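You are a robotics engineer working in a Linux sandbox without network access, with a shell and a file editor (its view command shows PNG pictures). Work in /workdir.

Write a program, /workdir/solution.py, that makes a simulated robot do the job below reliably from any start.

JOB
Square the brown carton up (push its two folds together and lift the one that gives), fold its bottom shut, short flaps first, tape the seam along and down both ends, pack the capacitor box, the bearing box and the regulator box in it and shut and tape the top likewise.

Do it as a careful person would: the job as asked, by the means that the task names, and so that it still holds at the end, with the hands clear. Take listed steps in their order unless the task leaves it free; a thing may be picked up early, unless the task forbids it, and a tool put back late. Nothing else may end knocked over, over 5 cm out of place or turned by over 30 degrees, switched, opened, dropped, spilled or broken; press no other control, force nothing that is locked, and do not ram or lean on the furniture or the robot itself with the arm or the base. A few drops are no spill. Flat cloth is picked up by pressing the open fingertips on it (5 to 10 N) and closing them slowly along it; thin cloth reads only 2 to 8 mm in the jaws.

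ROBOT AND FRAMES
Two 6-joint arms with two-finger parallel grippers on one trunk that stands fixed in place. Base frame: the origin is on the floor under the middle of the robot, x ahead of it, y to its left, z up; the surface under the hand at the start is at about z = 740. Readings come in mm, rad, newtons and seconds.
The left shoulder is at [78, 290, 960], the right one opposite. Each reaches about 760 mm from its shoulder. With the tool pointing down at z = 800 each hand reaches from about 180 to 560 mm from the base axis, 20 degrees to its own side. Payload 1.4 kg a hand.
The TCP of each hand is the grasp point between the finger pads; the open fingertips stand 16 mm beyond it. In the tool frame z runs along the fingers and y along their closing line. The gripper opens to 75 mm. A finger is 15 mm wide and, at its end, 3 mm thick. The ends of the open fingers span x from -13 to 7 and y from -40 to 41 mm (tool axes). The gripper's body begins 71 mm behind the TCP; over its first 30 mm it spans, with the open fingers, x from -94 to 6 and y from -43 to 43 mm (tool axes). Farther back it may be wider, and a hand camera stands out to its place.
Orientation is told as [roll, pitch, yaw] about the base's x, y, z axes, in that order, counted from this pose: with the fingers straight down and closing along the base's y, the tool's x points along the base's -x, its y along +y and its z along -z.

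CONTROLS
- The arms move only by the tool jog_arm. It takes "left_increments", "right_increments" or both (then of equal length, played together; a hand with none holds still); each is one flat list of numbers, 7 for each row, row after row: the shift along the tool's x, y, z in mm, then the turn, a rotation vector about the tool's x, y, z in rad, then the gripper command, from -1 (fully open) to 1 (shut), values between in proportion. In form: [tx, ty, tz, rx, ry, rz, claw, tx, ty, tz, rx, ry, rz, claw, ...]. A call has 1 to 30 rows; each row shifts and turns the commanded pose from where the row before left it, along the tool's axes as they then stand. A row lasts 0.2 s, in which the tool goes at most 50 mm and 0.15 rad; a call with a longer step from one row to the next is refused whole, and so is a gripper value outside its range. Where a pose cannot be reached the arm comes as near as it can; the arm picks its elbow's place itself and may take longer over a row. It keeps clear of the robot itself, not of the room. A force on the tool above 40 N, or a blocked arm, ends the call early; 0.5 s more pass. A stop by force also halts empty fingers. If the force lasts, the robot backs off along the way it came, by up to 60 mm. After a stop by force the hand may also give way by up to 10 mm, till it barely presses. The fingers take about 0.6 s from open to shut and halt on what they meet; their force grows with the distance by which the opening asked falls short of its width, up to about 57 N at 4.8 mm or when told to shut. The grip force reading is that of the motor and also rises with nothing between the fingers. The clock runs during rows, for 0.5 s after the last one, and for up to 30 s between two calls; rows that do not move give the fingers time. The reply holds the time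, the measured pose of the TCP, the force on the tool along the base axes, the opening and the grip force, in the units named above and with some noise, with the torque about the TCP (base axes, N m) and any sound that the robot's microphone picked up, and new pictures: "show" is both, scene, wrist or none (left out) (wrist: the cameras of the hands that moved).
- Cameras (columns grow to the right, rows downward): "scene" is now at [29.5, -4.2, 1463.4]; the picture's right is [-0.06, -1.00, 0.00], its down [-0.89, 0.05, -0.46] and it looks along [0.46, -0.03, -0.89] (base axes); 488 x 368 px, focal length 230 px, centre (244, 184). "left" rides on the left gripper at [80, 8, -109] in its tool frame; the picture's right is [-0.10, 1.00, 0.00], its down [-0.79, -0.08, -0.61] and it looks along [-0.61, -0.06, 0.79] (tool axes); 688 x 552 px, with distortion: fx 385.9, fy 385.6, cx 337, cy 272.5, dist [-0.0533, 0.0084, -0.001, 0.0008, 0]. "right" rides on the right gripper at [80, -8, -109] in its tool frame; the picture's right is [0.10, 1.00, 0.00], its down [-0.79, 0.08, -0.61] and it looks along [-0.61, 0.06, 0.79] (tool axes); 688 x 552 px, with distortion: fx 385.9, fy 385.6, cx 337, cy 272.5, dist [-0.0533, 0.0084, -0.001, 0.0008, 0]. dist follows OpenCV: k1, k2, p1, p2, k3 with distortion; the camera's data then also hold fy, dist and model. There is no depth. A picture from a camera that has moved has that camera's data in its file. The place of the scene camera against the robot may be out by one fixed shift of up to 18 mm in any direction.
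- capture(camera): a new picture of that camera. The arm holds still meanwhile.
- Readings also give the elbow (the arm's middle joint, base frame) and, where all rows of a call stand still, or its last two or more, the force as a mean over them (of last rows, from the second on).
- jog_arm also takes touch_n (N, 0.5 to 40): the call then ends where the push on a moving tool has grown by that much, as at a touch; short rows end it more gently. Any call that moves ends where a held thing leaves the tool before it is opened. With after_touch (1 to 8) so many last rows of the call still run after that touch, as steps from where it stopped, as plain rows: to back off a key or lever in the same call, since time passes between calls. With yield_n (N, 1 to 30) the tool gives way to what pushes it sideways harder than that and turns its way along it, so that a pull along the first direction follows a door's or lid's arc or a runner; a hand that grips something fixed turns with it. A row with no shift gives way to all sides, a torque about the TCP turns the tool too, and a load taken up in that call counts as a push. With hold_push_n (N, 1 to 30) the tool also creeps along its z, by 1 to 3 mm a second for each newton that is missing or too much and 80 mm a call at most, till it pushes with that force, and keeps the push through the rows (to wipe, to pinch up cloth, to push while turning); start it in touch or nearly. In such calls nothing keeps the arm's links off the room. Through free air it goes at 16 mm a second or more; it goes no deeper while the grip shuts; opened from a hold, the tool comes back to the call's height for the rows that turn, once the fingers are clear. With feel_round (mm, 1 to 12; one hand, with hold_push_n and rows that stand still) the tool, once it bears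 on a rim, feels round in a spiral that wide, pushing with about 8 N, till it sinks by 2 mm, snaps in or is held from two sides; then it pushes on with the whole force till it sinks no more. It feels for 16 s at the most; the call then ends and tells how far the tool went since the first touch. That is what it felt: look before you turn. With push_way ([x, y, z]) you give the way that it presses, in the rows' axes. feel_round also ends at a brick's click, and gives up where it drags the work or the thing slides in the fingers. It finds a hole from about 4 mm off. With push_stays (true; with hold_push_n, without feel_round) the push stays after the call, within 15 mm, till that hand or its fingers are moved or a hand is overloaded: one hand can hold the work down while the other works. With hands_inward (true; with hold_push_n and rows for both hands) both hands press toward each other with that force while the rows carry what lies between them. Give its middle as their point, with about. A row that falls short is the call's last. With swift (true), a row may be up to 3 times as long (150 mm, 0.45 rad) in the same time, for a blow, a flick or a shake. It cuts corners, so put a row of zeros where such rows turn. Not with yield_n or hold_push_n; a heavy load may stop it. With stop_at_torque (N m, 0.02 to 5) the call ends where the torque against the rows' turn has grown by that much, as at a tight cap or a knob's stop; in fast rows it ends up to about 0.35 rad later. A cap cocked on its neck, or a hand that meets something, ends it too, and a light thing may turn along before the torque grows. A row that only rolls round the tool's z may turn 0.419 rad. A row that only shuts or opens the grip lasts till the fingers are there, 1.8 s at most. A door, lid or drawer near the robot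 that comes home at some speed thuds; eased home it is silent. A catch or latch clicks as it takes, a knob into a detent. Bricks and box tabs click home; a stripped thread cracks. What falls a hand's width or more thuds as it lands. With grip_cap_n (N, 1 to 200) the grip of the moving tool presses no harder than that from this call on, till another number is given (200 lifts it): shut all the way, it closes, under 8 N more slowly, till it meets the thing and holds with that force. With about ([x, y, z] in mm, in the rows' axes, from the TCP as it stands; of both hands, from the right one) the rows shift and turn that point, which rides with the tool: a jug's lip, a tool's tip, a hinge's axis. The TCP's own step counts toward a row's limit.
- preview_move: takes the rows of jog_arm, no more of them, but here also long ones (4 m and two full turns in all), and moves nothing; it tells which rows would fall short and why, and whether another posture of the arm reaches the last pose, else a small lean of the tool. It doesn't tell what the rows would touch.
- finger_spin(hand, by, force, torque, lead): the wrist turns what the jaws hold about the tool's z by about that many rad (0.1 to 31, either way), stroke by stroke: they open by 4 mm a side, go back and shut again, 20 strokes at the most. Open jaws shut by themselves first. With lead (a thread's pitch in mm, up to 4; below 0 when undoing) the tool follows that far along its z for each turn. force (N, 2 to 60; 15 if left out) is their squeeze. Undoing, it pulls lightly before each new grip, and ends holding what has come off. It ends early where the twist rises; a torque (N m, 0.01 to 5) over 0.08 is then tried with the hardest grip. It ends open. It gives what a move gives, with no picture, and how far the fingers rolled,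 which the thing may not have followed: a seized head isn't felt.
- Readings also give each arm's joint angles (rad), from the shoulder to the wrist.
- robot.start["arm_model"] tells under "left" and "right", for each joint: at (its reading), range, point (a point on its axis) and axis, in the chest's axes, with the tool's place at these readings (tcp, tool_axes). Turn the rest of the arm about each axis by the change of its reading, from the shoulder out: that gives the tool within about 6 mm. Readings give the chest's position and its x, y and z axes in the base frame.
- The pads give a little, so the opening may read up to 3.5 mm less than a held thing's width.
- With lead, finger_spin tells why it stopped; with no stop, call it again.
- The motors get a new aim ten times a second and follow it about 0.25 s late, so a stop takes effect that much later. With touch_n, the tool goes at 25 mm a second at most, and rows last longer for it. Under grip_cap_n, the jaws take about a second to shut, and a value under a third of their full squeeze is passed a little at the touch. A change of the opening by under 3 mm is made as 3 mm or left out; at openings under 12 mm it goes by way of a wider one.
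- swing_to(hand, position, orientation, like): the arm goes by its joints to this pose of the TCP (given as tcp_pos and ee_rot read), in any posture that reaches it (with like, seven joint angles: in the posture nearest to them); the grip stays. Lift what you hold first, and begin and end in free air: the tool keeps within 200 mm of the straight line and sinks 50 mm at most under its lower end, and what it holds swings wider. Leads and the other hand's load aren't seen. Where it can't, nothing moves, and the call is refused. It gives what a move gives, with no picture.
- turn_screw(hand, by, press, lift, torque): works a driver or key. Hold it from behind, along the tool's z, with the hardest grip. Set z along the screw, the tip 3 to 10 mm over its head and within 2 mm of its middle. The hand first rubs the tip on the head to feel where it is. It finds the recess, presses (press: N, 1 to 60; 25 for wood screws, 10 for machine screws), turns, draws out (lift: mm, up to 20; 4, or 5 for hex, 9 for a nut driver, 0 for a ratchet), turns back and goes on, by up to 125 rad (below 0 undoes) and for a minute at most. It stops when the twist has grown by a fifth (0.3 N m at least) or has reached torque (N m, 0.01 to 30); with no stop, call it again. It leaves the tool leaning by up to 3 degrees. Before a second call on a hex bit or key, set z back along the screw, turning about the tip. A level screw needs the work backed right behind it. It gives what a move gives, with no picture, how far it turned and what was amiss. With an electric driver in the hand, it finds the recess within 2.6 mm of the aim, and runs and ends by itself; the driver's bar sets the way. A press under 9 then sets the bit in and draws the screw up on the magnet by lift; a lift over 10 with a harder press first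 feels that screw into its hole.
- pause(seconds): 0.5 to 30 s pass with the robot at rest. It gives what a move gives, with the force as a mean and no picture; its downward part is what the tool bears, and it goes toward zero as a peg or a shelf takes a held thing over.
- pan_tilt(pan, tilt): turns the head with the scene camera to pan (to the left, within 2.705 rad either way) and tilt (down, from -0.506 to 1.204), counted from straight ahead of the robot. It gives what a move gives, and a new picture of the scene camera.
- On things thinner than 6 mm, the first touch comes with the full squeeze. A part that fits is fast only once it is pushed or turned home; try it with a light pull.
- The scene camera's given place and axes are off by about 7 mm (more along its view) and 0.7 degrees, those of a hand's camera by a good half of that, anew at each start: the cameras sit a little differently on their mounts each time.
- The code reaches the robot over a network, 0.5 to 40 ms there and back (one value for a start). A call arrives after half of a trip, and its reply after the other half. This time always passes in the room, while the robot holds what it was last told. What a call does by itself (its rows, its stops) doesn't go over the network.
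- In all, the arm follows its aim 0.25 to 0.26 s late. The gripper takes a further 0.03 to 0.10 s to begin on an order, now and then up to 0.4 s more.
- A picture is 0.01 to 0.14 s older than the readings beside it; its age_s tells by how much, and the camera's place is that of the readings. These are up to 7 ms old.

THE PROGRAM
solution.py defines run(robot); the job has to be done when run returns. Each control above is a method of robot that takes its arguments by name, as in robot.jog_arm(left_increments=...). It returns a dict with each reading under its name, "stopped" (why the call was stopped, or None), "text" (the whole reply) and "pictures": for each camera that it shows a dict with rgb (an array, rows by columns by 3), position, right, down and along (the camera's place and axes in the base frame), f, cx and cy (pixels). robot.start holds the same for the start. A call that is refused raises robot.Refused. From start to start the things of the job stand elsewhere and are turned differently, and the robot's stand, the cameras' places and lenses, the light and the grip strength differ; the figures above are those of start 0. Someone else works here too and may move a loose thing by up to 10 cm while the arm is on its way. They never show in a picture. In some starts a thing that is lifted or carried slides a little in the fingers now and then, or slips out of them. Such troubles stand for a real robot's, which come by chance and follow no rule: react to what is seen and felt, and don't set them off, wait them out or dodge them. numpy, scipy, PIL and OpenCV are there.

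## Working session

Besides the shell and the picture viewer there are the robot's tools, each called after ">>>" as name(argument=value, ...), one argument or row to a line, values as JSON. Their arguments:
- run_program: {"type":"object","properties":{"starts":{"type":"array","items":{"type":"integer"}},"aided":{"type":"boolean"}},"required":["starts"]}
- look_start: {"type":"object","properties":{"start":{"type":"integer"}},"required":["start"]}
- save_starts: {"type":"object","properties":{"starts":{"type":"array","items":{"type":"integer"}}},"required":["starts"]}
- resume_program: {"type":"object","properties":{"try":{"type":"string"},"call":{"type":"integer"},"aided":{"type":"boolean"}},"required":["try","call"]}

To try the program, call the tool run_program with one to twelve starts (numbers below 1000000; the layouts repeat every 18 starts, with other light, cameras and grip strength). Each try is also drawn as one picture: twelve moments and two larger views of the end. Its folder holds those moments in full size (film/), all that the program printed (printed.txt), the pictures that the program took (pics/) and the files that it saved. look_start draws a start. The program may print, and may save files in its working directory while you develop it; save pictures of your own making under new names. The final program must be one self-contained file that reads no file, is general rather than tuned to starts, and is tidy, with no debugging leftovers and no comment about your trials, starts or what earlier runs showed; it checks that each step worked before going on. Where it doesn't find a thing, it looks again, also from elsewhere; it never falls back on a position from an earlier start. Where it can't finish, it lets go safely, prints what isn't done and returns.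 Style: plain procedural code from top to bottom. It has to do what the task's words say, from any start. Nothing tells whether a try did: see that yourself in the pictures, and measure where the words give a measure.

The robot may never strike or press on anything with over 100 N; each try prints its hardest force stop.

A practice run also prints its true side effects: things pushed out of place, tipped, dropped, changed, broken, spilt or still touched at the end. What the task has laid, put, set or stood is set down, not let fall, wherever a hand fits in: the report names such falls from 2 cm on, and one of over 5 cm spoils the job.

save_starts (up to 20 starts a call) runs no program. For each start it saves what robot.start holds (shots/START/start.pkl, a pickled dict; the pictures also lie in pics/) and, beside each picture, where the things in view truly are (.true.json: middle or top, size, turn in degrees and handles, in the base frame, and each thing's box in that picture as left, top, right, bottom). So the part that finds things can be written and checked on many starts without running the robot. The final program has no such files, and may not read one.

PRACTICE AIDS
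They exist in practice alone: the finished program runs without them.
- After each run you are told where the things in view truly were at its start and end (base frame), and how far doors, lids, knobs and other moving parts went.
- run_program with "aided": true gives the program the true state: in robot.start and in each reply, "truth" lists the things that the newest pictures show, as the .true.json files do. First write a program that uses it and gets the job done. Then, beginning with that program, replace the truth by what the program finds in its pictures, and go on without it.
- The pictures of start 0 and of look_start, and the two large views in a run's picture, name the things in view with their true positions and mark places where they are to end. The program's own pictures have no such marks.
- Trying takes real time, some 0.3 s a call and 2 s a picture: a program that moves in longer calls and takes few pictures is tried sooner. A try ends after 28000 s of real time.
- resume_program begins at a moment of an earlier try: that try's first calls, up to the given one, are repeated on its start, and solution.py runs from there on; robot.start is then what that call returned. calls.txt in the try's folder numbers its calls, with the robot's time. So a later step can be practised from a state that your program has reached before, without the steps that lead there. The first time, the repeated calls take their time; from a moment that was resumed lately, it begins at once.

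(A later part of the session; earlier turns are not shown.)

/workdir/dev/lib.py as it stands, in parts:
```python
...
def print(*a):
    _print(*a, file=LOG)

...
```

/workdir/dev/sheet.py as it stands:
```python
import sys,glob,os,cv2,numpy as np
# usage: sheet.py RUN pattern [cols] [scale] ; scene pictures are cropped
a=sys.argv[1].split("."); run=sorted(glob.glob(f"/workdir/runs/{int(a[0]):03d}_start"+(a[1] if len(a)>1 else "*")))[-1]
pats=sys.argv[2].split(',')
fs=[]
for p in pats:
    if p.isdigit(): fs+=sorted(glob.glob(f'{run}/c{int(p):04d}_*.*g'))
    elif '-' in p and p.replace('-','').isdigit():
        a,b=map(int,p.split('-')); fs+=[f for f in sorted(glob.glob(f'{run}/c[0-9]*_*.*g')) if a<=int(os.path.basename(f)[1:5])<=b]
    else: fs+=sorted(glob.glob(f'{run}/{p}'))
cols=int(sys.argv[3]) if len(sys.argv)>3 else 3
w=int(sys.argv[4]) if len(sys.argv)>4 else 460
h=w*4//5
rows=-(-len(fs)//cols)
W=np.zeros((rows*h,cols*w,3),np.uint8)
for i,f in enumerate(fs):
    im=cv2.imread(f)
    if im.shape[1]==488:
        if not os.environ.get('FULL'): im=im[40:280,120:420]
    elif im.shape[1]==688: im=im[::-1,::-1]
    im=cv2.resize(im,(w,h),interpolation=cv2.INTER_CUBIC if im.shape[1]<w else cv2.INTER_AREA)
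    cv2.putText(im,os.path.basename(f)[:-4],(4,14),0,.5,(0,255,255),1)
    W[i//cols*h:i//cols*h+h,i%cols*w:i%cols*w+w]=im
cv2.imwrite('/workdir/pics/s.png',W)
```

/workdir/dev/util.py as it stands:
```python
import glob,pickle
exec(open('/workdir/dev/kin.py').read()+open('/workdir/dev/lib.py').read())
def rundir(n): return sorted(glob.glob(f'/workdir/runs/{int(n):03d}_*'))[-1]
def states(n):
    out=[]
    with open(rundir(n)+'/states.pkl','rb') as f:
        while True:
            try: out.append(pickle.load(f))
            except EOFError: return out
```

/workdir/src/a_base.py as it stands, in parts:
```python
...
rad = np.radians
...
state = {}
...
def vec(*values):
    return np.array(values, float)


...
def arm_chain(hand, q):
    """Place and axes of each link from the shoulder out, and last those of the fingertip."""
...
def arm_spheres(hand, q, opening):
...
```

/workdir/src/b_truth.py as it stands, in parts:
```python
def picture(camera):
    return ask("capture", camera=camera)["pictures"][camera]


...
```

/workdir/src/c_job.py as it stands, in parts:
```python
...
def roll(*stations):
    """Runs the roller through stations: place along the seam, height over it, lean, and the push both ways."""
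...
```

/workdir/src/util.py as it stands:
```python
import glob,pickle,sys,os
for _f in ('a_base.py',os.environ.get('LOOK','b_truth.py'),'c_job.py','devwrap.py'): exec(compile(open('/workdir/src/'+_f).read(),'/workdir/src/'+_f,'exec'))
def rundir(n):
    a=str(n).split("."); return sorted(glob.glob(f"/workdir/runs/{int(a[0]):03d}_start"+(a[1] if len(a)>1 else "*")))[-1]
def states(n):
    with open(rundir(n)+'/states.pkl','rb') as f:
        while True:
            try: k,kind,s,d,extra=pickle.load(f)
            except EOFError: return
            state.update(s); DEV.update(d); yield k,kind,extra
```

```bash
cd /workdir; ./l | grep -v -e " F " -e " span" | cut -c1-200
```

```text
#### 063_start0
  0 == survey t=0 real=0 | w=2  [ 339. -164.  746.] yaw -85
  2 == clear_work_place t=3 real=2 | w=2  [ 339. -164.  746.] yaw -85
  ## 18 ['stopped in row 7 (left hand): the held thing left the tool; the commanded pose is now the measured one']
  19 !! clear_work_place what was held slipped out of the fingers | w=2  [ 339. -164.  746.] yaw -85
  48 == square_up t=64 real=41 | w=2  [ 339. -164.  746.] yaw -85
  70 == stand_on_top_flaps t=112 real=82 | w=71  [412. -81. 815.] yaw -89
  75 tipped | w=66 bb=8 tb=5 [ 363. -116.  870.] yaw -93
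  79 == lock_square t=131 real=96 | w=66  [ 358. -116.  866.] yaw -93
  99 == fold_left_flap t=161 real=127 | w=87 br=66 [368. -29. 866.] yaw -88
  122 == fold_right_flap t=193 real=156 | w=89 bl=95 br=66 [367. -26. 866.] yaw -92
  145 == take_gun t=225 real=187 | w=87 bl=95 br=97 [363. -25. 866.] yaw -89
  grasp [-38.6 -18.8 -28.1] [ 1.2 -6.7  0.4]
  160 == crease_far_flap t=252 real=205 | w=87 bl=95 br=97 [363. -25. 866.] yaw -89
  167 rolled [0.1 0.2 1.4] | w=87 bb=82 bl=95 br=96 tb=7 [ 398. -239.  866.] yaw -65
  171 == crease_near_flap t=278 real=239 | w=87 bb=43 bl=95 br=96 tb=2 [ 397. -244.  866.] yaw -64
  178 rolled [-0.8  1.3 -0.5] | w=87 bb=43 bf=85 bl=95 br=94 [ 389. -240.  866.] yaw -65
  182 == press_flaps t=300 real=264 | w=87 bb=43 bf=47 bl=95 br=94 [ 393. -239.  866.] yaw -64
  185 press 2.238573687981885 | w=87 bb=52 bf=47 bl=95 br=94 [ 393. -239.  866.] yaw -64
  186 press 2.015371740136123 | w=87 bb=59 bf=55 bl=95 br=94 [ 392. -239.  866.] yaw -64
  187 press -0.4292881651966554 | w=87 bb=73 bf=68 bl=95 br=94 [ 392. -239.  866.] yaw -64
  188 press -4.135974154519758 | w=87 bb=90 bf=87 bl=95 br=94 [ 392. -239.  866.] yaw -64
  189 == start_tape t=309 real=272 | w=87 bb=90 bf=87 bl=95 br=94 [ 392. -239.  866.] yaw -64
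  grasp [-39.4 -17.6 -26.9] [ 1.2 -6.7  0.4]
  193 roll (124, -55, -10, -5, 0) heard: rip | w=87 bb=90 bf=87 bl=95 br=94 [ 392. -239.  866.] yaw -64 roller [122.   4. -50.] lean -10 true [128.  -0. -51.]
  194 roll (124, -5, -5, -5, 0) heard: rip | w=87 bb=90 bf=87 bl=95 br=94 [ 392. -239.  866.] yaw -64 roller [121.   2.  -9.] lean -6 true [127.   0. -10.]
  195 roll (110, 18, -2, 0, 1)  | w=87 bb=90 bf=87 bl=95 br=94 [ 392. -239.  866.] yaw -64 roller [116.   2.  16.] lean -1 true [115.   2.  18.]
  ## 196 ['heard: rip, rip']
  196 roll (35, 12, 0, -1, 12) heard: rip, rip | w=87 bb=90 bf=90 bl=95 br=94 [ 392. -239.  866.] yaw -64 roller [39. -2.  9.] lean 0 true [37.  3. 12.]
  197 == hold_far_edge t=322 real=289 | w=87 bb=90 bf=90 bl=95 br=94 [ 392. -239.  866.] yaw -64
  197 [(36, 90, 30, 20), (31, 90, 30, 28), (39, 90, 38, 20), (33, 90, 38, 28), (35, 90, 46, 20), (27, 90, 46, 28), (33, 90, 54, 20), (26, 65, 30, 20), (21, 65, 30, 28), (27, 65, 38, 20), (19, 65, 38, 
  200 == finish_tape t=328 real=296 | w=87 bb=90 bf=90 bl=95 br=94 [ 392. -239.  866.] yaw -64
  ## 201 ['heard: rip, rip, rip']
  201 roll (-95, 12, 16, -0.3, 5) heard: rip, rip, rip | w=87 bb=90 bf=90 bl=95 br=94 [ 392. -239.  866.] yaw -64 roller [-103.   -5.    7.] lean 14 true [-122.   -1.    4.]
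  202 roll (-130, -7, 20, 0, 0)  | w=87 bb=90 bf=90 bl=95 br=94 [ 392. -239.  866.] yaw -64 roller [-132.    6.    4.] lean 19 true [-150.   10.   -1.]
  203 roll (-124, -8, 22, 2, 0)  | w=87 bb=90 bf=90 bl=95 br=94 [ 392. -239.  866.] yaw -64 roller [-106.   -1.    3.] lean 24 true [-124.    2.   -4.]
  204 roll (-124, -14, 35, 3, 0)  | w=87 bb=90 bf=90 bl=95 br=94 [ 392. -239.  866.] yaw -64 roller [-106.   -6.   -6.] lean 38 true [-127.   -5.  -21.]
  205 roll (-124, -28, 54, 4, 0)  | w=87 bb=90 bf=90 bl=95 br=94 [ 392. -239.  866.] yaw -64 roller [-112.   -5.  -17.] lean 56 true [-126.   -9.  -41.]
  206 roll (-124, -60, 54, 4, 0)  | w=87 bb=90 bf=90 bl=95 br=94 [ 392. -239.  866.] yaw -64 roller [-112.   -4.  -46.] lean 56 true [-127.   -9.  -71.]
  ## 208 ['heard: snap']
  208 roll (-124, -58, 42, 4, 0) heard: snap | w=87 bb=90 bf=90 bl=95 [ 392. -240.  866.] yaw -64 roller [-108.   -4.  -46.] lean 45 true [-127.   -5.  -66.]
  209 roll (-165, 50, 25, 0, 0)  | w=87 bb=90 bf=90 bl=95 [ 392. -240.  866.] yaw -64 roller [-168.    5.   54.] lean 24 true [-192.    6.   45.]
  209 == leave_tape t=345 real=317 | w=87 bb=90 bf=90 bl=95 [ 392. -240.  866.] yaw -64
  213 == rest_gun t=353 real=326 | w=87 bb=90 bf=90 bl=95 [ 392. -240.  866.] yaw -64
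  219 == lay_on_side t=369 real=339 | w=87 bb=90 bf=90 bl=95 [ 392. -240.  866.] yaw -64
  223 squeezed | w=87 bb=90 bf=90 bl=95 [ 392. -241.  868.] yaw -64
  224 half | w=87 bb=90 bf=90 bl=95 [ 418. -133.  901.] yaw -80 tilt [  5. -43. -47.]
  225 turned | w=87 bb=90 bf=90 bl=95 [436. -69. 835.] yaw -89 tilt [ -2.  -7. -83.]
  226 down | w=87 bb=90 bf=90 bl=94 [431. -69. 818.] yaw -89
  228 == stand_upright t=389 real=354 | w=87 bb=90 bf=90 bl=94 [431. -69. 818.] yaw -89
  233 tipped | w=88 tf=6 [353. -13. 793.] yaw -76
  237 == pack_capacitor t=408 real=366 | w=88  [352. -13. 792.] yaw -76
  252 down | w=88  [353. -14. 792.] yaw -75 cap [ -5. -21. -50.] 3/21
  ## 253 ['the left forearm leant on something, up to 4 N']
  256 == pack_bearing t=433 real=386 | w=88  [357. -14. 792.] yaw -76 cap [ -9. -28. -30.] 8/3
  ## 267 ['the left forearm leant on something, up to 7 N']
  ## 268 ['the left forearm leant on something, up to 7 N']
  ## 269 ['the left forearm leant on something, up to 8 N']
  ## 270 ['the left forearm leant on something, up to 9 N']
  270 down | w=88 tr=6 [357. -14. 793.] yaw -75 cap [ -8. -29. -30.] 7/3 bea [  8. -20.  42.] 2/18
  ## 271 ['the left forearm leant on something, up to 10 N']
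  ## 272 ['the left forearm leant on something, up to 10 N']
  274 == pack_regulator t=457 real=406 | w=88  [358. -14. 792.] yaw -75 cap [ -8. -28. -30.] 7/3 bea [ 10. -34.  44.] 3/0
  287 down | w=88  [358. -14. 792.] yaw -75 cap [ -9. -28. -30.] 7/3 reg [-2. 11.  2.] 4/3 bea [ 10. -34.  44.] 3/0
  292 == fold_left_flap t=478 real=424 | w=88  [358. -14. 792.] yaw -75 cap [-10. -28. -35.] 8/3 reg [-5. -3.  7.] 7/46 bea [ 10. -34.  44.] 3/0
  324 == fold_right_flap t=516 real=465 | w=88 tl=81 [376. -21. 792.] yaw -92 cap [ -9. -28. -44.] 5/3 reg [-4. -8.  1.] 14/49 bea [ 13. -34.  48.] 5/0
  347 == take_gun t=549 real=501 | w=88 tl=75 tr=94 [376. -16. 792.] yaw -88
  grasp [-39.3 -18.8 -28.1] [ 1.  -5.8  0.9]
  356 == crease_far_flap t=564 real=514 | w=88 tl=75 tr=94 [376. -17. 792.] yaw -88
  ## 362 ["left hand out of reach, approached as far as the arm can: row 26 (row 26: the arm would meet the robot's body; short by 3.0 mm and 0.052 rad)"]
  362 !! crease_far_flap a move was stopped (out of reach) | w=92 tf=12 tl=65 tr=94 [ 384. -247.  804.] yaw -64 tilt [  0.  80. -10.]
require:273 < move:219 < crease_long_flap:636 < crease_far_flap:648 < attempt:946 RuntimeError('a move was stopped (out of reach)')
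  362 failed | w=92 tf=12 tl=65 tr=94 [ 384. -247.  804.] yaw -64 tilt [  0.  80. -10.]
#### 063_start16
  0 == survey t=0 real=0 | w=2  [ 378. -142.  746.] yaw -87
  2 == clear_work_place t=3 real=2 | w=2  [ 378. -142.  746.] yaw -87
  31 == square_up t=42 real=27 | w=2  [ 378. -142.  746.] yaw -87
  ## 34 ['stopped in row 5 (left hand): the force on the tool passed its limit at 40 N (the readings are from after the stop); the commanded pose is now the measured one']
  34 !! square_up a move was stopped (stopped in row 5 (left hand): the force on the tool passed its limit at 40 N (the readings are from after the stop); the commanded pose is now the measured one) |
require:273 < move:219 < slide_flat:464 < square_up:474 < attempt:946 RuntimeError('a move was stopped (stopped in row 5 (left hand): the force on the tool passed its limit at 40 N (the readings are f
  34 failed | w=2  [ 378. -142.  746.] yaw -87
#### 063_start8
  0 == survey t=0 real=0 | w=2  [ 522. -266.  746.] yaw -103
  2 == clear_work_place t=2 real=1 | w=2  [ 522. -266.  746.] yaw -103
  31 == square_up t=47 real=33 | w=2  [ 522. -266.  746.] yaw -103
  46 == stand_on_top_flaps t=84 real=63 | w=75  [438. -92. 816.] yaw -95
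  51 tipped | w=68 bb=10 tb=2 [ 376. -119.  866.] yaw -88
  55 == lock_square t=103 real=76 | w=68  [ 370. -119.  866.] yaw -88
  75 == fold_left_flap t=134 real=107 | w=87 br=66 [378. -23. 866.] yaw -90
  107 == fold_right_flap t=177 real=150 | w=87 bl=108 br=64 [372.  -6. 866.] yaw -88
  139 == take_gun t=221 real=190 | w=87 bl=92 br=95 [367. -34. 866.] yaw -92
  grasp [-45.6 -20.3 -29. ] [ 0.6 -3.1 -4.5]
  154 == crease_far_flap t=253 real=209 | w=87 bl=92 br=95 [367. -34. 866.] yaw -92
  161 rolled [ 3.2 -0.3  0.8] | w=88 bb=84 bl=92 br=90 [ 380. -241.  866.] yaw -65
  165 == crease_near_flap t=279 real=239 | w=87 bb=46 bl=92 br=90 [ 382. -242.  866.] yaw -65
  172 rolled [-2.2 -2.  -2.1] | w=87 bb=46 bf=81 bl=91 br=90 tf=2 [ 377. -246.  868.] yaw -64
  176 == press_flaps t=301 real=260 | w=87 bb=46 bf=43 bl=91 br=90 [ 374. -253.  866.] yaw -67
  179 press 0.9561427699145391 | w=87 bb=47 bf=43 bl=91 br=90 [ 374. -253.  866.] yaw -67
  180 press -0.08992224688758048 | w=87 bb=48 bf=44 bl=91 br=90 [ 375. -252.  866.] yaw -67
  181 press -8.57266968081166 | w=87 bb=48 bf=57 bl=91 br=90 tb=2 [ 380. -251.  866.] yaw -68
  182 press -9.657693617701566 | w=87 bb=48 bf=63 bl=91 br=90 tb=2 [ 380. -251.  866.] yaw -68
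  183 == start_tape t=310 real=269 | w=87 bb=48 bf=63 bl=91 br=90 tb=2 [ 380. -251.  866.] yaw -68
  grasp [-47.6 -19.5 -28.7] [ 0.6 -3.4 -4.3]
  187 roll (124, -55, -10, -5, 0) heard: rip | w=92 bb=48 bf=63 bl=91 br=90 [ 377. -245.  866.] yaw -68 roller [121.   4. -48.] lean -11 true [126.   4. -47.]
  188 roll (124, -5, -5, -5, 0) heard: rip | w=92 bb=48 bf=63 bl=91 br=90 [ 377. -245.  866.] yaw -68 roller [121.   3.  -5.] lean -7 true [126.   4.  -3.]
  189 roll (110, 18, -2, 0, 1)  | w=92 bb=48 bf=63 bl=91 br=90 [ 377. -245.  866.] yaw -68 roller [117.   0.  16.] lean -2 true [117.   2.  19.]
  190 roll (35, 12, 0, -1, 12)  | w=92 bb=48 bf=61 bl=91 br=93 [ 376. -245.  866.] yaw -68 roller [104.  -5.   0.] lean 9 true [109.  -2.   8.]
  191 == hold_far_edge t=323 real=286 | w=92 bb=48 bf=61 bl=91 br=93 [ 376. -245.  866.] yaw -68
  191 [(28, 90, 30, 20), (24, 90, 30, 28), (29, 90, 38, 20), (21, 90, 38, 28), (27, 90, 46, 20), (19, 90, 46, 28), (19, 65, 30, 20), (12, 65, 30, 28), (18, 65, 38, 20), (10, 65, 38, 28), (19, 65, 46, 
  ## 193 ['heard: snap']
  194 == finish_tape t=329 real=294 | w=92 bb=35 bf=-3 bl=91 br=134 tf=-15 [ 429. -229.  878.] yaw -111 tilt [  7. -83.   1.]
  195 roll (-95, 12, 16, -0.3, 5)  | w=87 bb=38 bf=-4 bl=91 br=90 tf=-13 [ 419. -237.  878.] yaw -114 tilt [  7. -83.   0.] roller [ -2. -66.   1.] lean 10 true [-26. -54.   8.]
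  196 roll (-130, -7, 20, 0, 0)  | w=87 bb=38 bf=-3 bl=91 br=90 tf=-11 [ 412. -235.  880.] yaw -115 tilt [  7. -83.   1.] roller [-14. -66.  10.] lean 15 true [-37. -55.  18.]
  197 roll (-124, -8, 22, 2, 0)  | w=87 bb=38 bf=-3 bl=91 br=90 tf=-11 [ 412. -236.  879.] yaw -115 tilt [  7. -83.   1.] roller [-11. -64.  12.] lean 16 true [-36. -56.  19.]
  198 roll (-124, -14, 35, 3, 0)  | w=87 bb=38 bf=-5 bl=91 br=90 tf=-11 [ 410. -238.  878.] yaw -117 tilt [  7. -83.   0.] roller [ 19. -62.  25.] lean 34 true [ -4. -56.  27.]
  199 roll (-124, -28, 54, 4, 0)  | w=87 bb=38 bf=-8 bl=91 br=90 tf=-11 [ 403. -241.  877.] yaw -120 tilt [  6. -84.   0.] roller [ 46. -63.  53.] lean 70 true [ 28. -57.  50.]
  200 roll (-124, -60, 54, 4, 0)  | w=87 bb=38 bf=-10 bl=91 br=90 tf=-18 [ 404. -248.  875.] yaw -122 tilt [  6. -84.   1.] roller [ 49. -67.  50.] lean 75 true [ 34. -62.  48.]
  202 roll (-124, -58, 42, 4, 0)  | w=87 bb=38 bf=-9 bl=91 br=90 tf=-20 tl=2 [ 408. -249.  874.] yaw -121 tilt [  5. -85.   1.] roller [ 47. -63.  28.] lean 56 true [ 28. -58.  28.]
  203 roll (-124, -58, 34, 4, 0)  | w=87 bb=38 bf=-8 bl=91 br=90 tf=-21 tl=3 [ 414. -247.  873.] yaw -118 tilt [  5. -85.   1.] roller [ 44. -61.  14.] lean 46 true [ 23. -55.  15.]
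  204 roll (-124, -58, 26, 4, 0)  | w=87 bb=38 bf=-7 bl=91 br=90 tf=-23 tl=7 [ 425. -244.  871.] yaw -114 tilt [  4. -86.   2.] roller [ 38. -64.   8.] lean 36 true [ 16. -56.  11.]
  205 roll (-124, -58, 18, 4, 0)  | w=87 bb=38 bf=-5 bl=91 br=90 tf=-30 tl=18 [ 436. -234.  864.] yaw -112 tilt [  1. -87.   3.] roller [ 29. -66.  -0.] lean 26 true [ 10. -56.   8.]
  206 roll (-165, 50, 25, 0, 0)  | w=87 bb=38 bf=44 bl=91 br=90 tf=-93 tl=7 [ 436. -202.  879.] yaw -112 tilt [ -0. -47.  43.] roller [  -4. -125.   47.] lean 27 true [ -31. -118.   50.]
  206 == leave_tape t=351 real=339 | w=87 bb=38 bf=44 bl=91 br=90 tf=-93 tl=7 [ 436. -202.  879.] yaw -112 tilt [ -0. -47.  43.]
  ## 209 ['heard: thud, thud, thud']
  210 == rest_gun t=360 real=355 | w=87 bb=43 bf=4 bl=91 br=90 tf=-54 tl=7 [268. 375. 914.] yaw -4 tilt [-51. -39.   1.]
  216 == lay_on_side t=375 real=375 | w=87 bb=43 bf=4 bl=91 br=90 tf=-54 tl=7 [268. 375. 914.] yaw -3 tilt [-51. -39.   2.]
  218 !! lay_on_side the left hand cannot reach [129. 384. 957.] | w=87 bb=43 bf=4 bl=91 br=90 tf=-54 tl=7 [268. 375. 914.] yaw -3 tilt [-51. -39.   2.]
leaned_into_reach:125 < above:355 < lay_on_side:867 < attempt:946 RuntimeError('the left hand cannot reach [129. 384. 957.]')
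  218 failed | w=87 bb=43 bf=4 bl=91 br=90 tf=-54 tl=7 [268. 375. 914.] yaw -3 tilt [-51. -39.   2.]
```

```bash
cd /workdir; ls runs/063_start0 | tr '\n' ' '; python3 dev/sheet.py 63.0 197,207,213,228,249,292 3 460; cd src; ./tr 063.16 32-34 lr | cut -c1-170; ./tr 063.0 190-209 r | cut -c1-80
```

```text
c0002_scene.png c0003_scene.png c0005_left.png c0014_left.png c0028_scene.png c0030_left.png c0040_left.png c0049_scene.png c0070_scene.png c0079_scene.png c0099_scene.png c0122_scene.png c0145_scene.png c0146_right.png c0154_right.png c0160_right.png c0162_left.png c0171_scene.png c0173_left.png c0182_scene.png c0184_left.png c0189_scene.png c0191_left.png c0192_scene.png c0197_left.png c0207_left.png c0213_scene.png c0220_scene.png c0228_scene.png c0237_scene.png c0238_scene.png c0240_left.png c0246_scene.png c0248_left.png c0255_left.png c0257_scene.png c0259_left.png c0264_scene.png c0266_left.png c0273_left.png c0275_scene.png c0277_left.png c0283_scene.png c0285_left.png c0290_left.png c0292_scene.png c0324_scene.png c0347_scene.png c0348_right.png c0350_right.png c0356_right.png c0358_left.png calls.txt film film.png log.txt pics printed.txt solution.py states.pkl   33 l [369.  63. 814.] rel [-130.    0.   74.] F [-0. -0. -1.] g 41.7 r [ 390. -346.  815.] rel [279.   2.  75.] F [2. 0. 0.] g 0.0 | w=2  [ 378. -142.  746.] yaw -87
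  34 l [368.  64. 743.] rel [-131.   -1.    3.] F [1. 0. 1.] g 23.8 r [ 386. -346.  743.] rel [279.  -2.   3.] F [ 0.  0. -1.] g 0.0 | w=2  [ 378. -142.  746.] yaw -87
  190 r [ 511. -427. 1120.] rel [221.  27. 380.] F [ 1. -1. -3.] g 21.8 | w=87 b
  193 r [ 499. -395. 1041.] rel [187.  29. 301.] F [-1. -2. -7.] g 21.8 | w=87 b
  194 r [ 494. -383. 1086.] rel [174.  29. 346.] F [ 1. -4. -8.] g 21.8 | w=87 b
  195 r [ 485. -365. 1114.] rel [153.  29. 374.] F [ 2. -1. -4.] g 21.8 | w=87 b
  196 r [ 448. -291. 1108.] rel [ 71.  27. 368.] F [ 0. -2.  6.] g 21.8 | w=87 b
  198 r [ 448. -291. 1108.] rel [ 71.  27. 368.] F [ 1. -1.  6.] g 21.8 | w=87 b
  199 r [ 448. -291. 1108.] rel [ 70.  28. 368.] F [ 1. -1.  6.] g 21.8 | w=87 b
  200 r [ 448. -291. 1108.] rel [ 70.  28. 368.] F [ 2. -2.  5.] g 21.8 | w=87 b
  201 r [ 366. -123. 1108.] rel [-117.   26.  368.] F [-1. -0. -3.] g 21.8 | w=8
  202 r [ 350.  -82. 1104.] rel [-160.   30.  364.] F [ 1. -0. -2.] g 21.8 | w=8
  203 r [ 352.  -92. 1100.] rel [-150.   27.  360.] F [ 0. -2. -5.] g 21.8 | w=8
  204 r [ 333.  -57. 1075.] rel [-190.   26.  335.] F [-0. -0. -5.] g 21.8 | w=8
  205 r [ 311.   -9. 1029.] rel [-243.   27.  289.] F [ 0. -2. -4.] g 21.8 | w=8
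  206 r [ 311.   -8. 1000.] rel [-243.   27.  260.] F [-2.  5. -3.] g 21.8 | w=8
  208 r [ 324.  -36. 1022.] rel [-213.   27.  282.] F [ 0.  6. -5.] g 21.8 | w=8
  209 r [ 327.  -37. 1152.] rel [-211.   29.  412.] F [-2. -2. -7.] g 21.8 | w=8
```

View /workdir/pics/s.png

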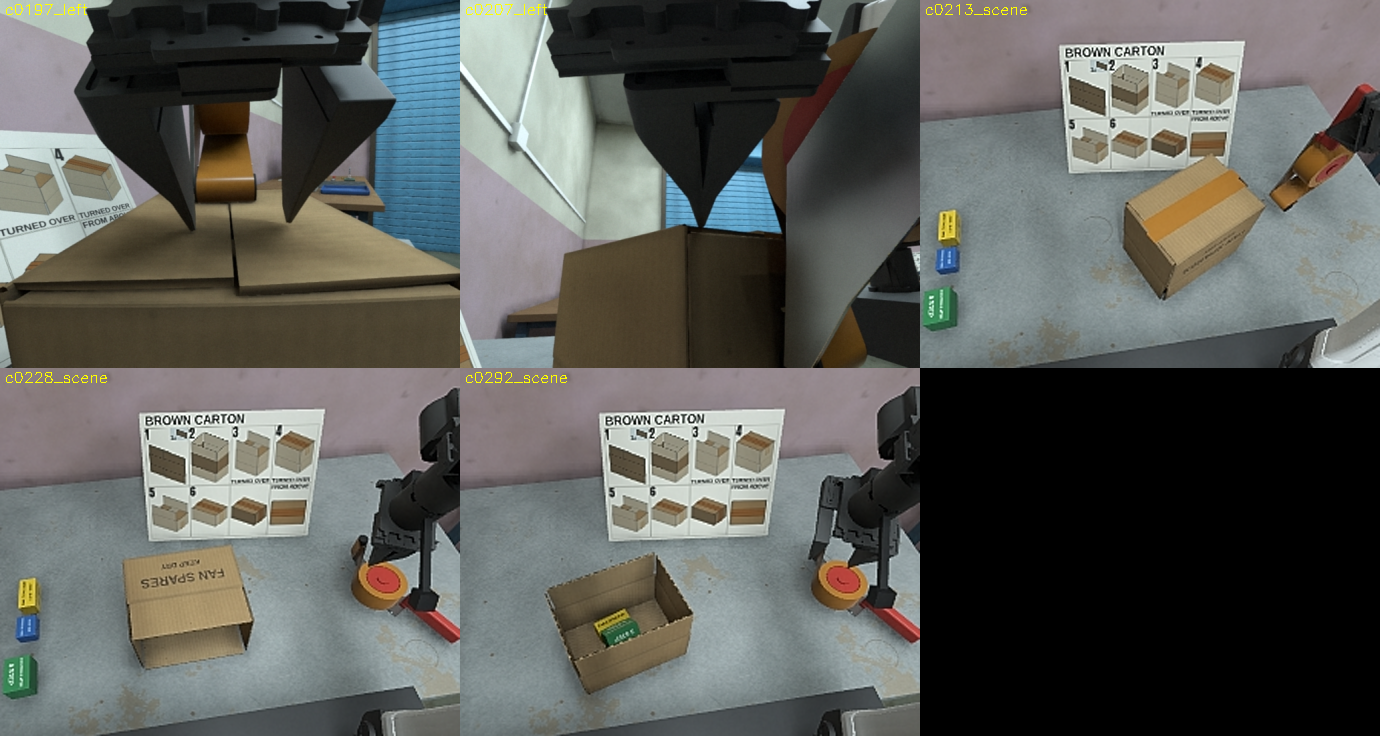

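```bash
cd /workdir; for r in 053 054 055 056 057; do ./l $r | grep -e "####" -e " roll (-" | sed 's/| w=.*yaw/yaw/' | cut -c1-150; done; ./l 042 | cut -c1-160 | tail -22
```

```text
#### 053_start17
#### 054_start17
  137 roll (-90, 12, 30, -0.3, 5) heard: rip, rip, rip, rip yaw -64 roller [-92.   0.  14.] lean 29 true [-91.   0.  12.]
  138 roll (-131, -16, 48, 0, 0) heard: rip yaw -64 roller [-132.    1.  -10.] lean 47 true [-130.    4.  -13.]
  139 roll (-124, -16, 48, 3, 0)  yaw -64 roller [-123.    0.   -9.] lean 48 true [-124.    3.  -12.]
  140 roll (-124, -35, 48, 4, 0)  yaw -64 roller [-123.    1.  -23.] lean 48 true [-126.    4.  -27.]
  141 roll (-124, -58, 48, 4, 0)  yaw -64 roller [-123.    1.  -47.] lean 47 true [-125.    4.  -51.]
  143 roll (-124, -58, 35, 4, 0) heard: snap yaw -62 roller [-125.    3.  -49.] lean 36 true [-128.    5.  -52.]
  144 roll (-165, 50, 25, 0, 0)  yaw -62 roller [-171.    8.   55.] lean 24 true [-173.    9.   51.]
#### 054_start3
#### 055_start17
#### 056_start17
#### 057_start0
#### 057_start17
#### 057_start3
#### 057_start5
#### 057_start8
#### 042_start17
  ## 238 ['heard: rip, rip']
238 (-70, 12, 30, -1, -5) [-79.  10.  19.] [ 1.3 -1.7  5.6] lam 28 [ 0.01 -0.04] [-0. -0.  0.] [90, 91]
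  ## 239 ['heard: rip']
239 (-105, 12, 45, -1, -4) [-109.    8.   20.] [ 2.5 -0.9  6. ] lam 44 [ 0.   -0.04] [-0. -0.  0.] [90, 91]
240 (-116, 10, 48, 0, -2) [-111.    3.   21.] [ 0.2 -0.5  5.9] lam 48 [-0.01 -0.03] [-0. -0.  0.] [90, 91]
242 (-122, 2, 50, 0, 0) [-114.    2.   21.] [ 1.7 -1.2  3.8] lam 51 [-0.02 -0.03] [-0. -0.  0.] [90, 91]
243 (-120, -15, 50, 0, 0) [-121.    6.   -1.] [ 0.3 -0.3  2.9] lam 49 [-0.02 -0.05] [ 5. -5.  0.] [90, 91]
244 (-117, -35, 50, 0, 0) [-121.    5.  -24.] [-1.5  0.7  3.3] lam 49 [-0.01 -0.04] [ 5. -5.  0.] [90, 91]
245 (-114, -55, 50, 0, 0) [-120.    7.  -46.] [-2.7  1.3  2.8] lam 49 [-0.01 -0.05] [ 6. -5.  0.] [90, 91]
248 (-114, -55, 40, 0, 0) [-120.   10.  -50.] [-2.6  2.4  1.3] lam 40 [-0.01 -0.04] [ 6. -6.  0.] [90, 91]
249 (-114, -55, 30, 0, 0) [-123.   16.  -48.] [-1.6  0.9  1.3] lam 29 [ 0.   -0.05] [ 10. -11.   0.] [90, 91]
  ## 251 ['heard: snap']
251 (-114, -55, 15, 0, 0) [-131.   27.  -36.] [-2.3  1.   3. ] lam 13 [ 0.01 -0.09] [ 10. -11.   0.] [90, 91]
252 (-118, -55, 0, 0, 0) [-137.   31.  -26.] [-2.4  1.2  5.1] lam -2 [ 0.02 -0.11] [ 10. -11.   0.] [90, 91]
254 (-160, -55, 0, 0, 0) [-162.   18.  -37.] [-0.   0.3  2.7] lam -0 [ 0.01 -0.07] [ 10. -11.   0.] [90, 91]
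```

```bash
cd /workdir/src
cat > /tmp/x.py <<'E'

def finish_tape():
    for x, lean in ((35, -15), (15, -15), (15, -25), (-5, -25), (-5, -33), (-25, -33), (-25, 0), (-50, 0), (-70, 20), (-85, 35)):
        roll((x, 12, lean, -0.5, 5))
    picture("scene")
    for x in (-95, -103, -110):
        roll((x, 12, 45, 0, 4))
    for a in (20, 40, 60, 80):
        roll((-113 - 12 * np.sin(rad(a)), 12 * np.cos(rad(a)) - 2, 50, 4 * np.sin(rad(a - 10)), 4 * np.cos(rad(a - 10))))
    for z in (-10, -20, -35, -50):
        roll((-124, z, 56, 6, 0))
    roll((-150, -50, 56, 0, 0), (-150, 50, 40, 0, 0), (0, 60, 10, 0, 0))
    picture("scene")
STEPS = tuple(globals()[f.__name__] for f in STEPS)
E
NODRY=1 EXTRA=/tmp/x.py ./mk 1 063.0 200
```

```text
(no output)
```

>>> resume_program(
  try="063_start0",
  call=200,
  aided=true,
)

```text
start 0: the program ran to its end; ended at 356 s after 23 calls; force stops 0; side effects: spares back bottom is still touched; pk gun is still touched; picture: runs/064_start0/film.png
truly, at the start (base frame, mm): brown carton middle [332.0, -89.0, 742.0], turned -85.0 degrees; capacitor box middle [369.0, 84.0, 758.0], turned -72.0 degrees; brown carton inside top [288.0, -93.0, 818.0], turned -85.0 degrees; bearing box middle [536.0, 183.0, 754.0], turned 44.0 degrees; regulator box middle [416.0, 187.0, 762.0], turned 102.0 degrees; brown carton left wall middle [329.0, -54.0, 748.0], turned to 2.0 degrees (shut 90.0, open 0.0); brown carton left bottom flap middle [245.0, -62.0, 748.0], turned to 0.0 degrees (shut 90.0, open 0.0); brown carton front bottom flap middle [244.0, -97.0, 742.0], turned to 0.0 degrees (shut 90.0, open 0.0); brown carton back wall middle [346.0, -238.0, 751.0], turned to 178.0 degrees (shut 90.0, open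 0.0); brown carton left top flap middle [414.0, -46.0, 748.0], turned to 0.0 degrees (shut 90.0, open 0.0); brown carton back bottom flap middle [257.0, -246.0, 751.0], turned to 0.0 degrees (shut 90.0, open 0.0); brown carton front top flap middle [421.0, -81.0, 742.0], turned to 0.0 degrees (shut 90.0, open 0.0); brown carton back top flap middle [434.0, -230.0, 751.0], turned to 0.0 degrees (shut 90.0, open 0.0); red tape gun middle [426.0, -434.0, 769.0], turned 14.0 degrees; carton leaflet middle [723.0, -225.0, 873.0], turned -96.0 degrees
truly, at the end (base frame, mm): brown carton middle [329.0, -277.0, 866.0], turned -61.0 degrees; capacitor box middle [511.0, 281.0, 758.0], turned 4.0 degrees; brown carton inside top [397.0, -240.0, 911.0], turned -61.0 degrees; bearing box middle [429.0, 280.0, 754.0], turned 2.0 degrees; regulator box middle [317.0, 280.0, 762.0], turned -176.0 degrees; brown carton left bottom flap middle [361.0, -179.0, 910.0], turned to 94.8 degrees (shut 90.0, open 0.0); red tape gun middle [295.0, -32.0, 1028.0], turned -67.0 degrees; brown carton left wall middle [344.0, -145.0, 866.0], turned to 87.4 degrees (shut 90.0, open 0.0); brown carton back bottom flap middle [434.0, -227.0, 917.0], turned to 90.4 degrees (shut 90.0, open 0.0); brown carton back wall middle [467.0, -209.0, 866.0], turned to 92.6 degrees (shut 90.0, open 0.0); brown carton front bottom flap middle [363.0, -259.0, 917.0], turned to 90.2 degrees (shut 90.0, open 0.0); brown carton left top flap middle [344.0, -145.0, 782.0], turned to 0.3 degrees (shut 90.0, open 0.0); brown carton back top flap middle [467.0, -209.0, 778.0], turned to 0.2 degrees (shut 90.0, open 0.0); brown carton front top flap middle [330.0, -277.0, 778.0], turned to 0.7 degrees (shut 90.0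, open 0.0); carton leaflet middle [723.0, -225.0, 873.0], turned -96.0 degrees
truly, parts that move: brown carton left wall turns from 90 (shut) to 0 (open) degrees: 2 at the start, 2 to 135 on the way, 87.4 at the end; brown carton left bottom flap turns from 90 (shut) to 0 (open) degrees: 0 at the start, 0 to 172 on the way, 94.8 at the end; brown carton front bottom flap turns from 90 (shut) to 0 (open) degrees: 0 at the start, -1.1 to 90.3 on the way, 90.2 at the end; brown carton back wall turns from 90 (shut) to 0 (open) degrees: 178 at the start, 45 to 178 on the way, 92.6 at the end; brown carton left top flap turns from 90 (shut) to 0 (open) degrees: 0 at the start, 0 to 0.3 on the way, 0.3 at the end; brown carton back bottom flap turns from 90 (shut) to 0 (open) degrees: 0 at the start, -6.8 to 90.4 on the way, 90.4 at the end; brown carton front top flap turns from 90 (shut) to 0 (open) degrees: 0 at the start, -1.2 to 1.5 on the way, 0.7 at the end; brown carton back top flap turns from 90 (shut) to 0 (open) degrees: 0 at the start, 0 to 6.7 on the way, 0.2 at the end
```

```bash
cd /workdir; ./l | sed 's/| w=.*yaw/yaw/' | cut -c1-170;  python3 dev/sheet.py 64.0 200-260 2 500
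```

```text
#### 064_start0
  200 == finish_tape t=328 real=0 yaw -64
  201 roll (35, 12, -15, -0.5, 5) heard: rip yaw -64 roller [34.  1.  9.] lean -15 true [29.  4. 12.]
  202 roll (15, 12, -15, -0.5, 5)  yaw -64 roller [18.  0.  9.] lean -15 true [15.  2. 12.]
  203 roll (15, 12, -25, -0.5, 5) heard: rip yaw -64 roller [17.  1.  9.] lean -24 true [10.  1. 12.]
  204 roll (-5, 12, -25, -0.5, 5)  yaw -64 roller [-1.  0.  9.] lean -25 true [-6.  0. 12.]
  205 roll (-5, 12, -33, -0.5, 5) heard: rip yaw -64 roller [-3. -0.  8.] lean -32 true [-10.  -0.  12.]
  206 roll (-25, 12, -33, -0.5, 5)  yaw -64 roller [-18.   1.   8.] lean -32 true [-24.  -2.  12.]
  ## 207 ['heard: rip, rip']
  207 roll (-25, 12, 0, -0.5, 5) heard: rip, rip yaw -64 roller [-34.  -0.   9.] lean -2 true [-44.   4.  12.]
  208 roll (-50, 12, 0, -0.5, 5) heard: rip yaw -64 roller [-51.  -2.  10.] lean -0 true [-62.   3.  12.]
  209 roll (-70, 12, 20, -0.5, 5) heard: rip yaw -64 roller [-77.   2.  14.] lean 18 true [-93.   8.  13.]
  210 roll (-85, 12, 35, -0.5, 5) heard: rip yaw -64 roller [-89.  10.  21.] lean 33 true [-106.   13.   13.]
  212 roll (-95, 12, 45, 0, 4)  yaw -64 roller [-95.   9.  26.] lean 44 true [-108.   11.   13.]
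  213 roll (-103, 12, 45, 0, 4)  yaw -64 roller [-97.   7.  26.] lean 45 true [-111.    7.   12.]
  214 roll (-110, 12, 45, 0, 4)  yaw -64 roller [-120.    3.    0.] lean 43 true [-136.    3.  -16.]
  215 roll (np.float64(-117.10424171990803), np.float64(9.276311449430901), 50, np.float64(0.6945927106677213), np.float64(3.939231012048832))  yaw -64 roller [-126.   -0
  216 roll (np.float64(-120.71345131623848), np.float64(7.192533317427737), 50, np.float64(1.9999999999999998), np.float64(3.464101615137755))  yaw -64 roller [-116.   -3
  217 roll (np.float64(-123.39230484541326), np.float64(4.000000000000002), 50, np.float64(3.064177772475912), np.float64(2.5711504387461575))  yaw -64 roller [-111.   -5
  218 roll (np.float64(-124.8176930361465), np.float64(0.08377813200316497), 50, np.float64(3.7587704831436333), np.float64(1.3680805733026753))  yaw -64 roller [-111.   
  219 roll (-124, -10, 56, 6, 0) heard: rip yaw -61 roller [-112.   -1.    6.] lean 59 true [-128.   -7.  -22.]
  220 roll (-124, -20, 56, 6, 0)  yaw -61 roller [-113.   -1.   -2.] lean 59 true [-128.   -6.  -30.]
  221 roll (-124, -35, 56, 6, 0) heard: rip yaw -61 roller [-113.   -2.  -18.] lean 59 true [-127.   -7.  -45.]
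  222 roll (-124, -50, 56, 6, 0)  yaw -61 roller [-113.   -3.  -34.] lean 59 true [-126.   -9.  -60.]
  ## 223 ['right hand out of reach, approached as far as the arm can: row 13 (row 13: the arm would meet the other arm; short by 6.0 mm and 0.017 rad)']
  223 !! finish_tape a move was stopped (out of reach) yaw -61
require:273 < move:219 < roll:774 < finish_tape:1119 < attempt:946 RuntimeError('a move was stopped (out of reach)')
  223 failed yaw -61
```

View /workdir/pics/s.png

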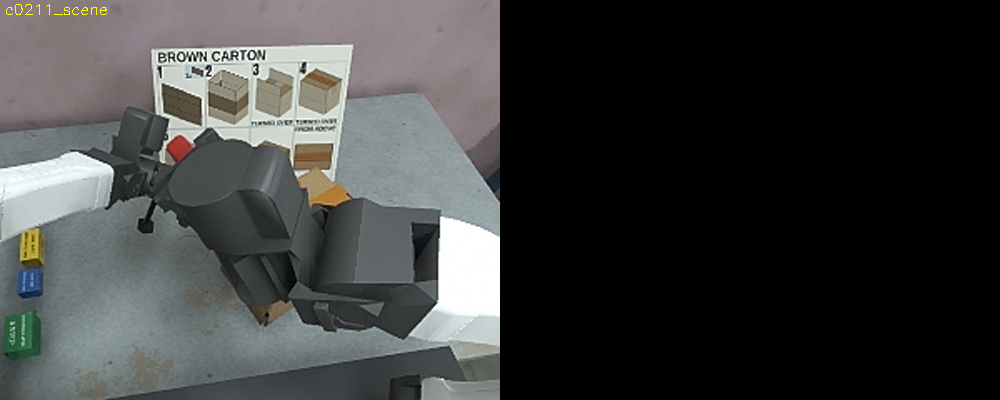

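```bash
cd /workdir/src
python3 - <<'E'
exec(open('util.py').read())
for k,kind,extra in states('63.0'):
    if k==213 and kind=='capture': cam=extra['scene']
    if k==362 and kind=='jog_arm':
        q=np.delete(state['reading']['left_joint angles'],2)
        print([p.round() for p,R in arm_chain('left',q)],q); a=arm_spheres('left',q,0); a=a[20:]; print(a[np.argsort(a[:,0]-a[:,3])[:5]])
print(cam)
im=cv2.imread(rundir('63.0')+'/c0213_scene.png'); im=cv2.resize(im,None,fx=2,fy=2)
def pr(p):
    d=p-cam['position']; return tuple(int(2*v+1) for v in (cam['cx']+cam['f']*(d@cam['right'])/(d@cam['along'])-.5,cam['cy']+cam['f']*(d@cam['down'])/(d@cam['along'])-.5))
for x in (0,60,100,140): cv2.line(im,pr(vec(x,-400,893)),pr(vec(x,400,893)),(0,255,0),1)
for y in (-300,300): cv2.line(im,pr(vec(60,y,893)),pr(vec(60,y,960)),(0,0,255),2)
cv2.imwrite('/workdir/pics/s.png',im[300:])
E
```

```text
[array([ 60., 300., 960.]), array([ 68., 282., 960.]), array([ 141.,  126., 1161.]), array([190.,  19., 938.]), array([222., -48., 942.]), array([222., -48., 942.]), array([ 378., -150.,  927.])] [ 1.1  0.7  2.2 -1.4  1.9 -1. ]
[[ 220.2  -45.  1001.8   33. ]
 [ 220.9  -46.4  971.8   33. ]
 [ 221.6  -47.9  941.9   33. ]
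 [ 221.8  -48.1  941.9   31. ]
 [ 243.5  -69.5  943.4   31. ]]
{'position': array([  36.7,  -12.6, 1470.7]), 'right': array([-0.1, -1. , -0. ]), 'down': array([-0.8,  0.1, -0.5]), 'along': array([ 0.5, -0.1, -0.8]), 'f': 230.1, 'cx': 244.0, 'cy': 184.0, 'age_s': 0.031}
```

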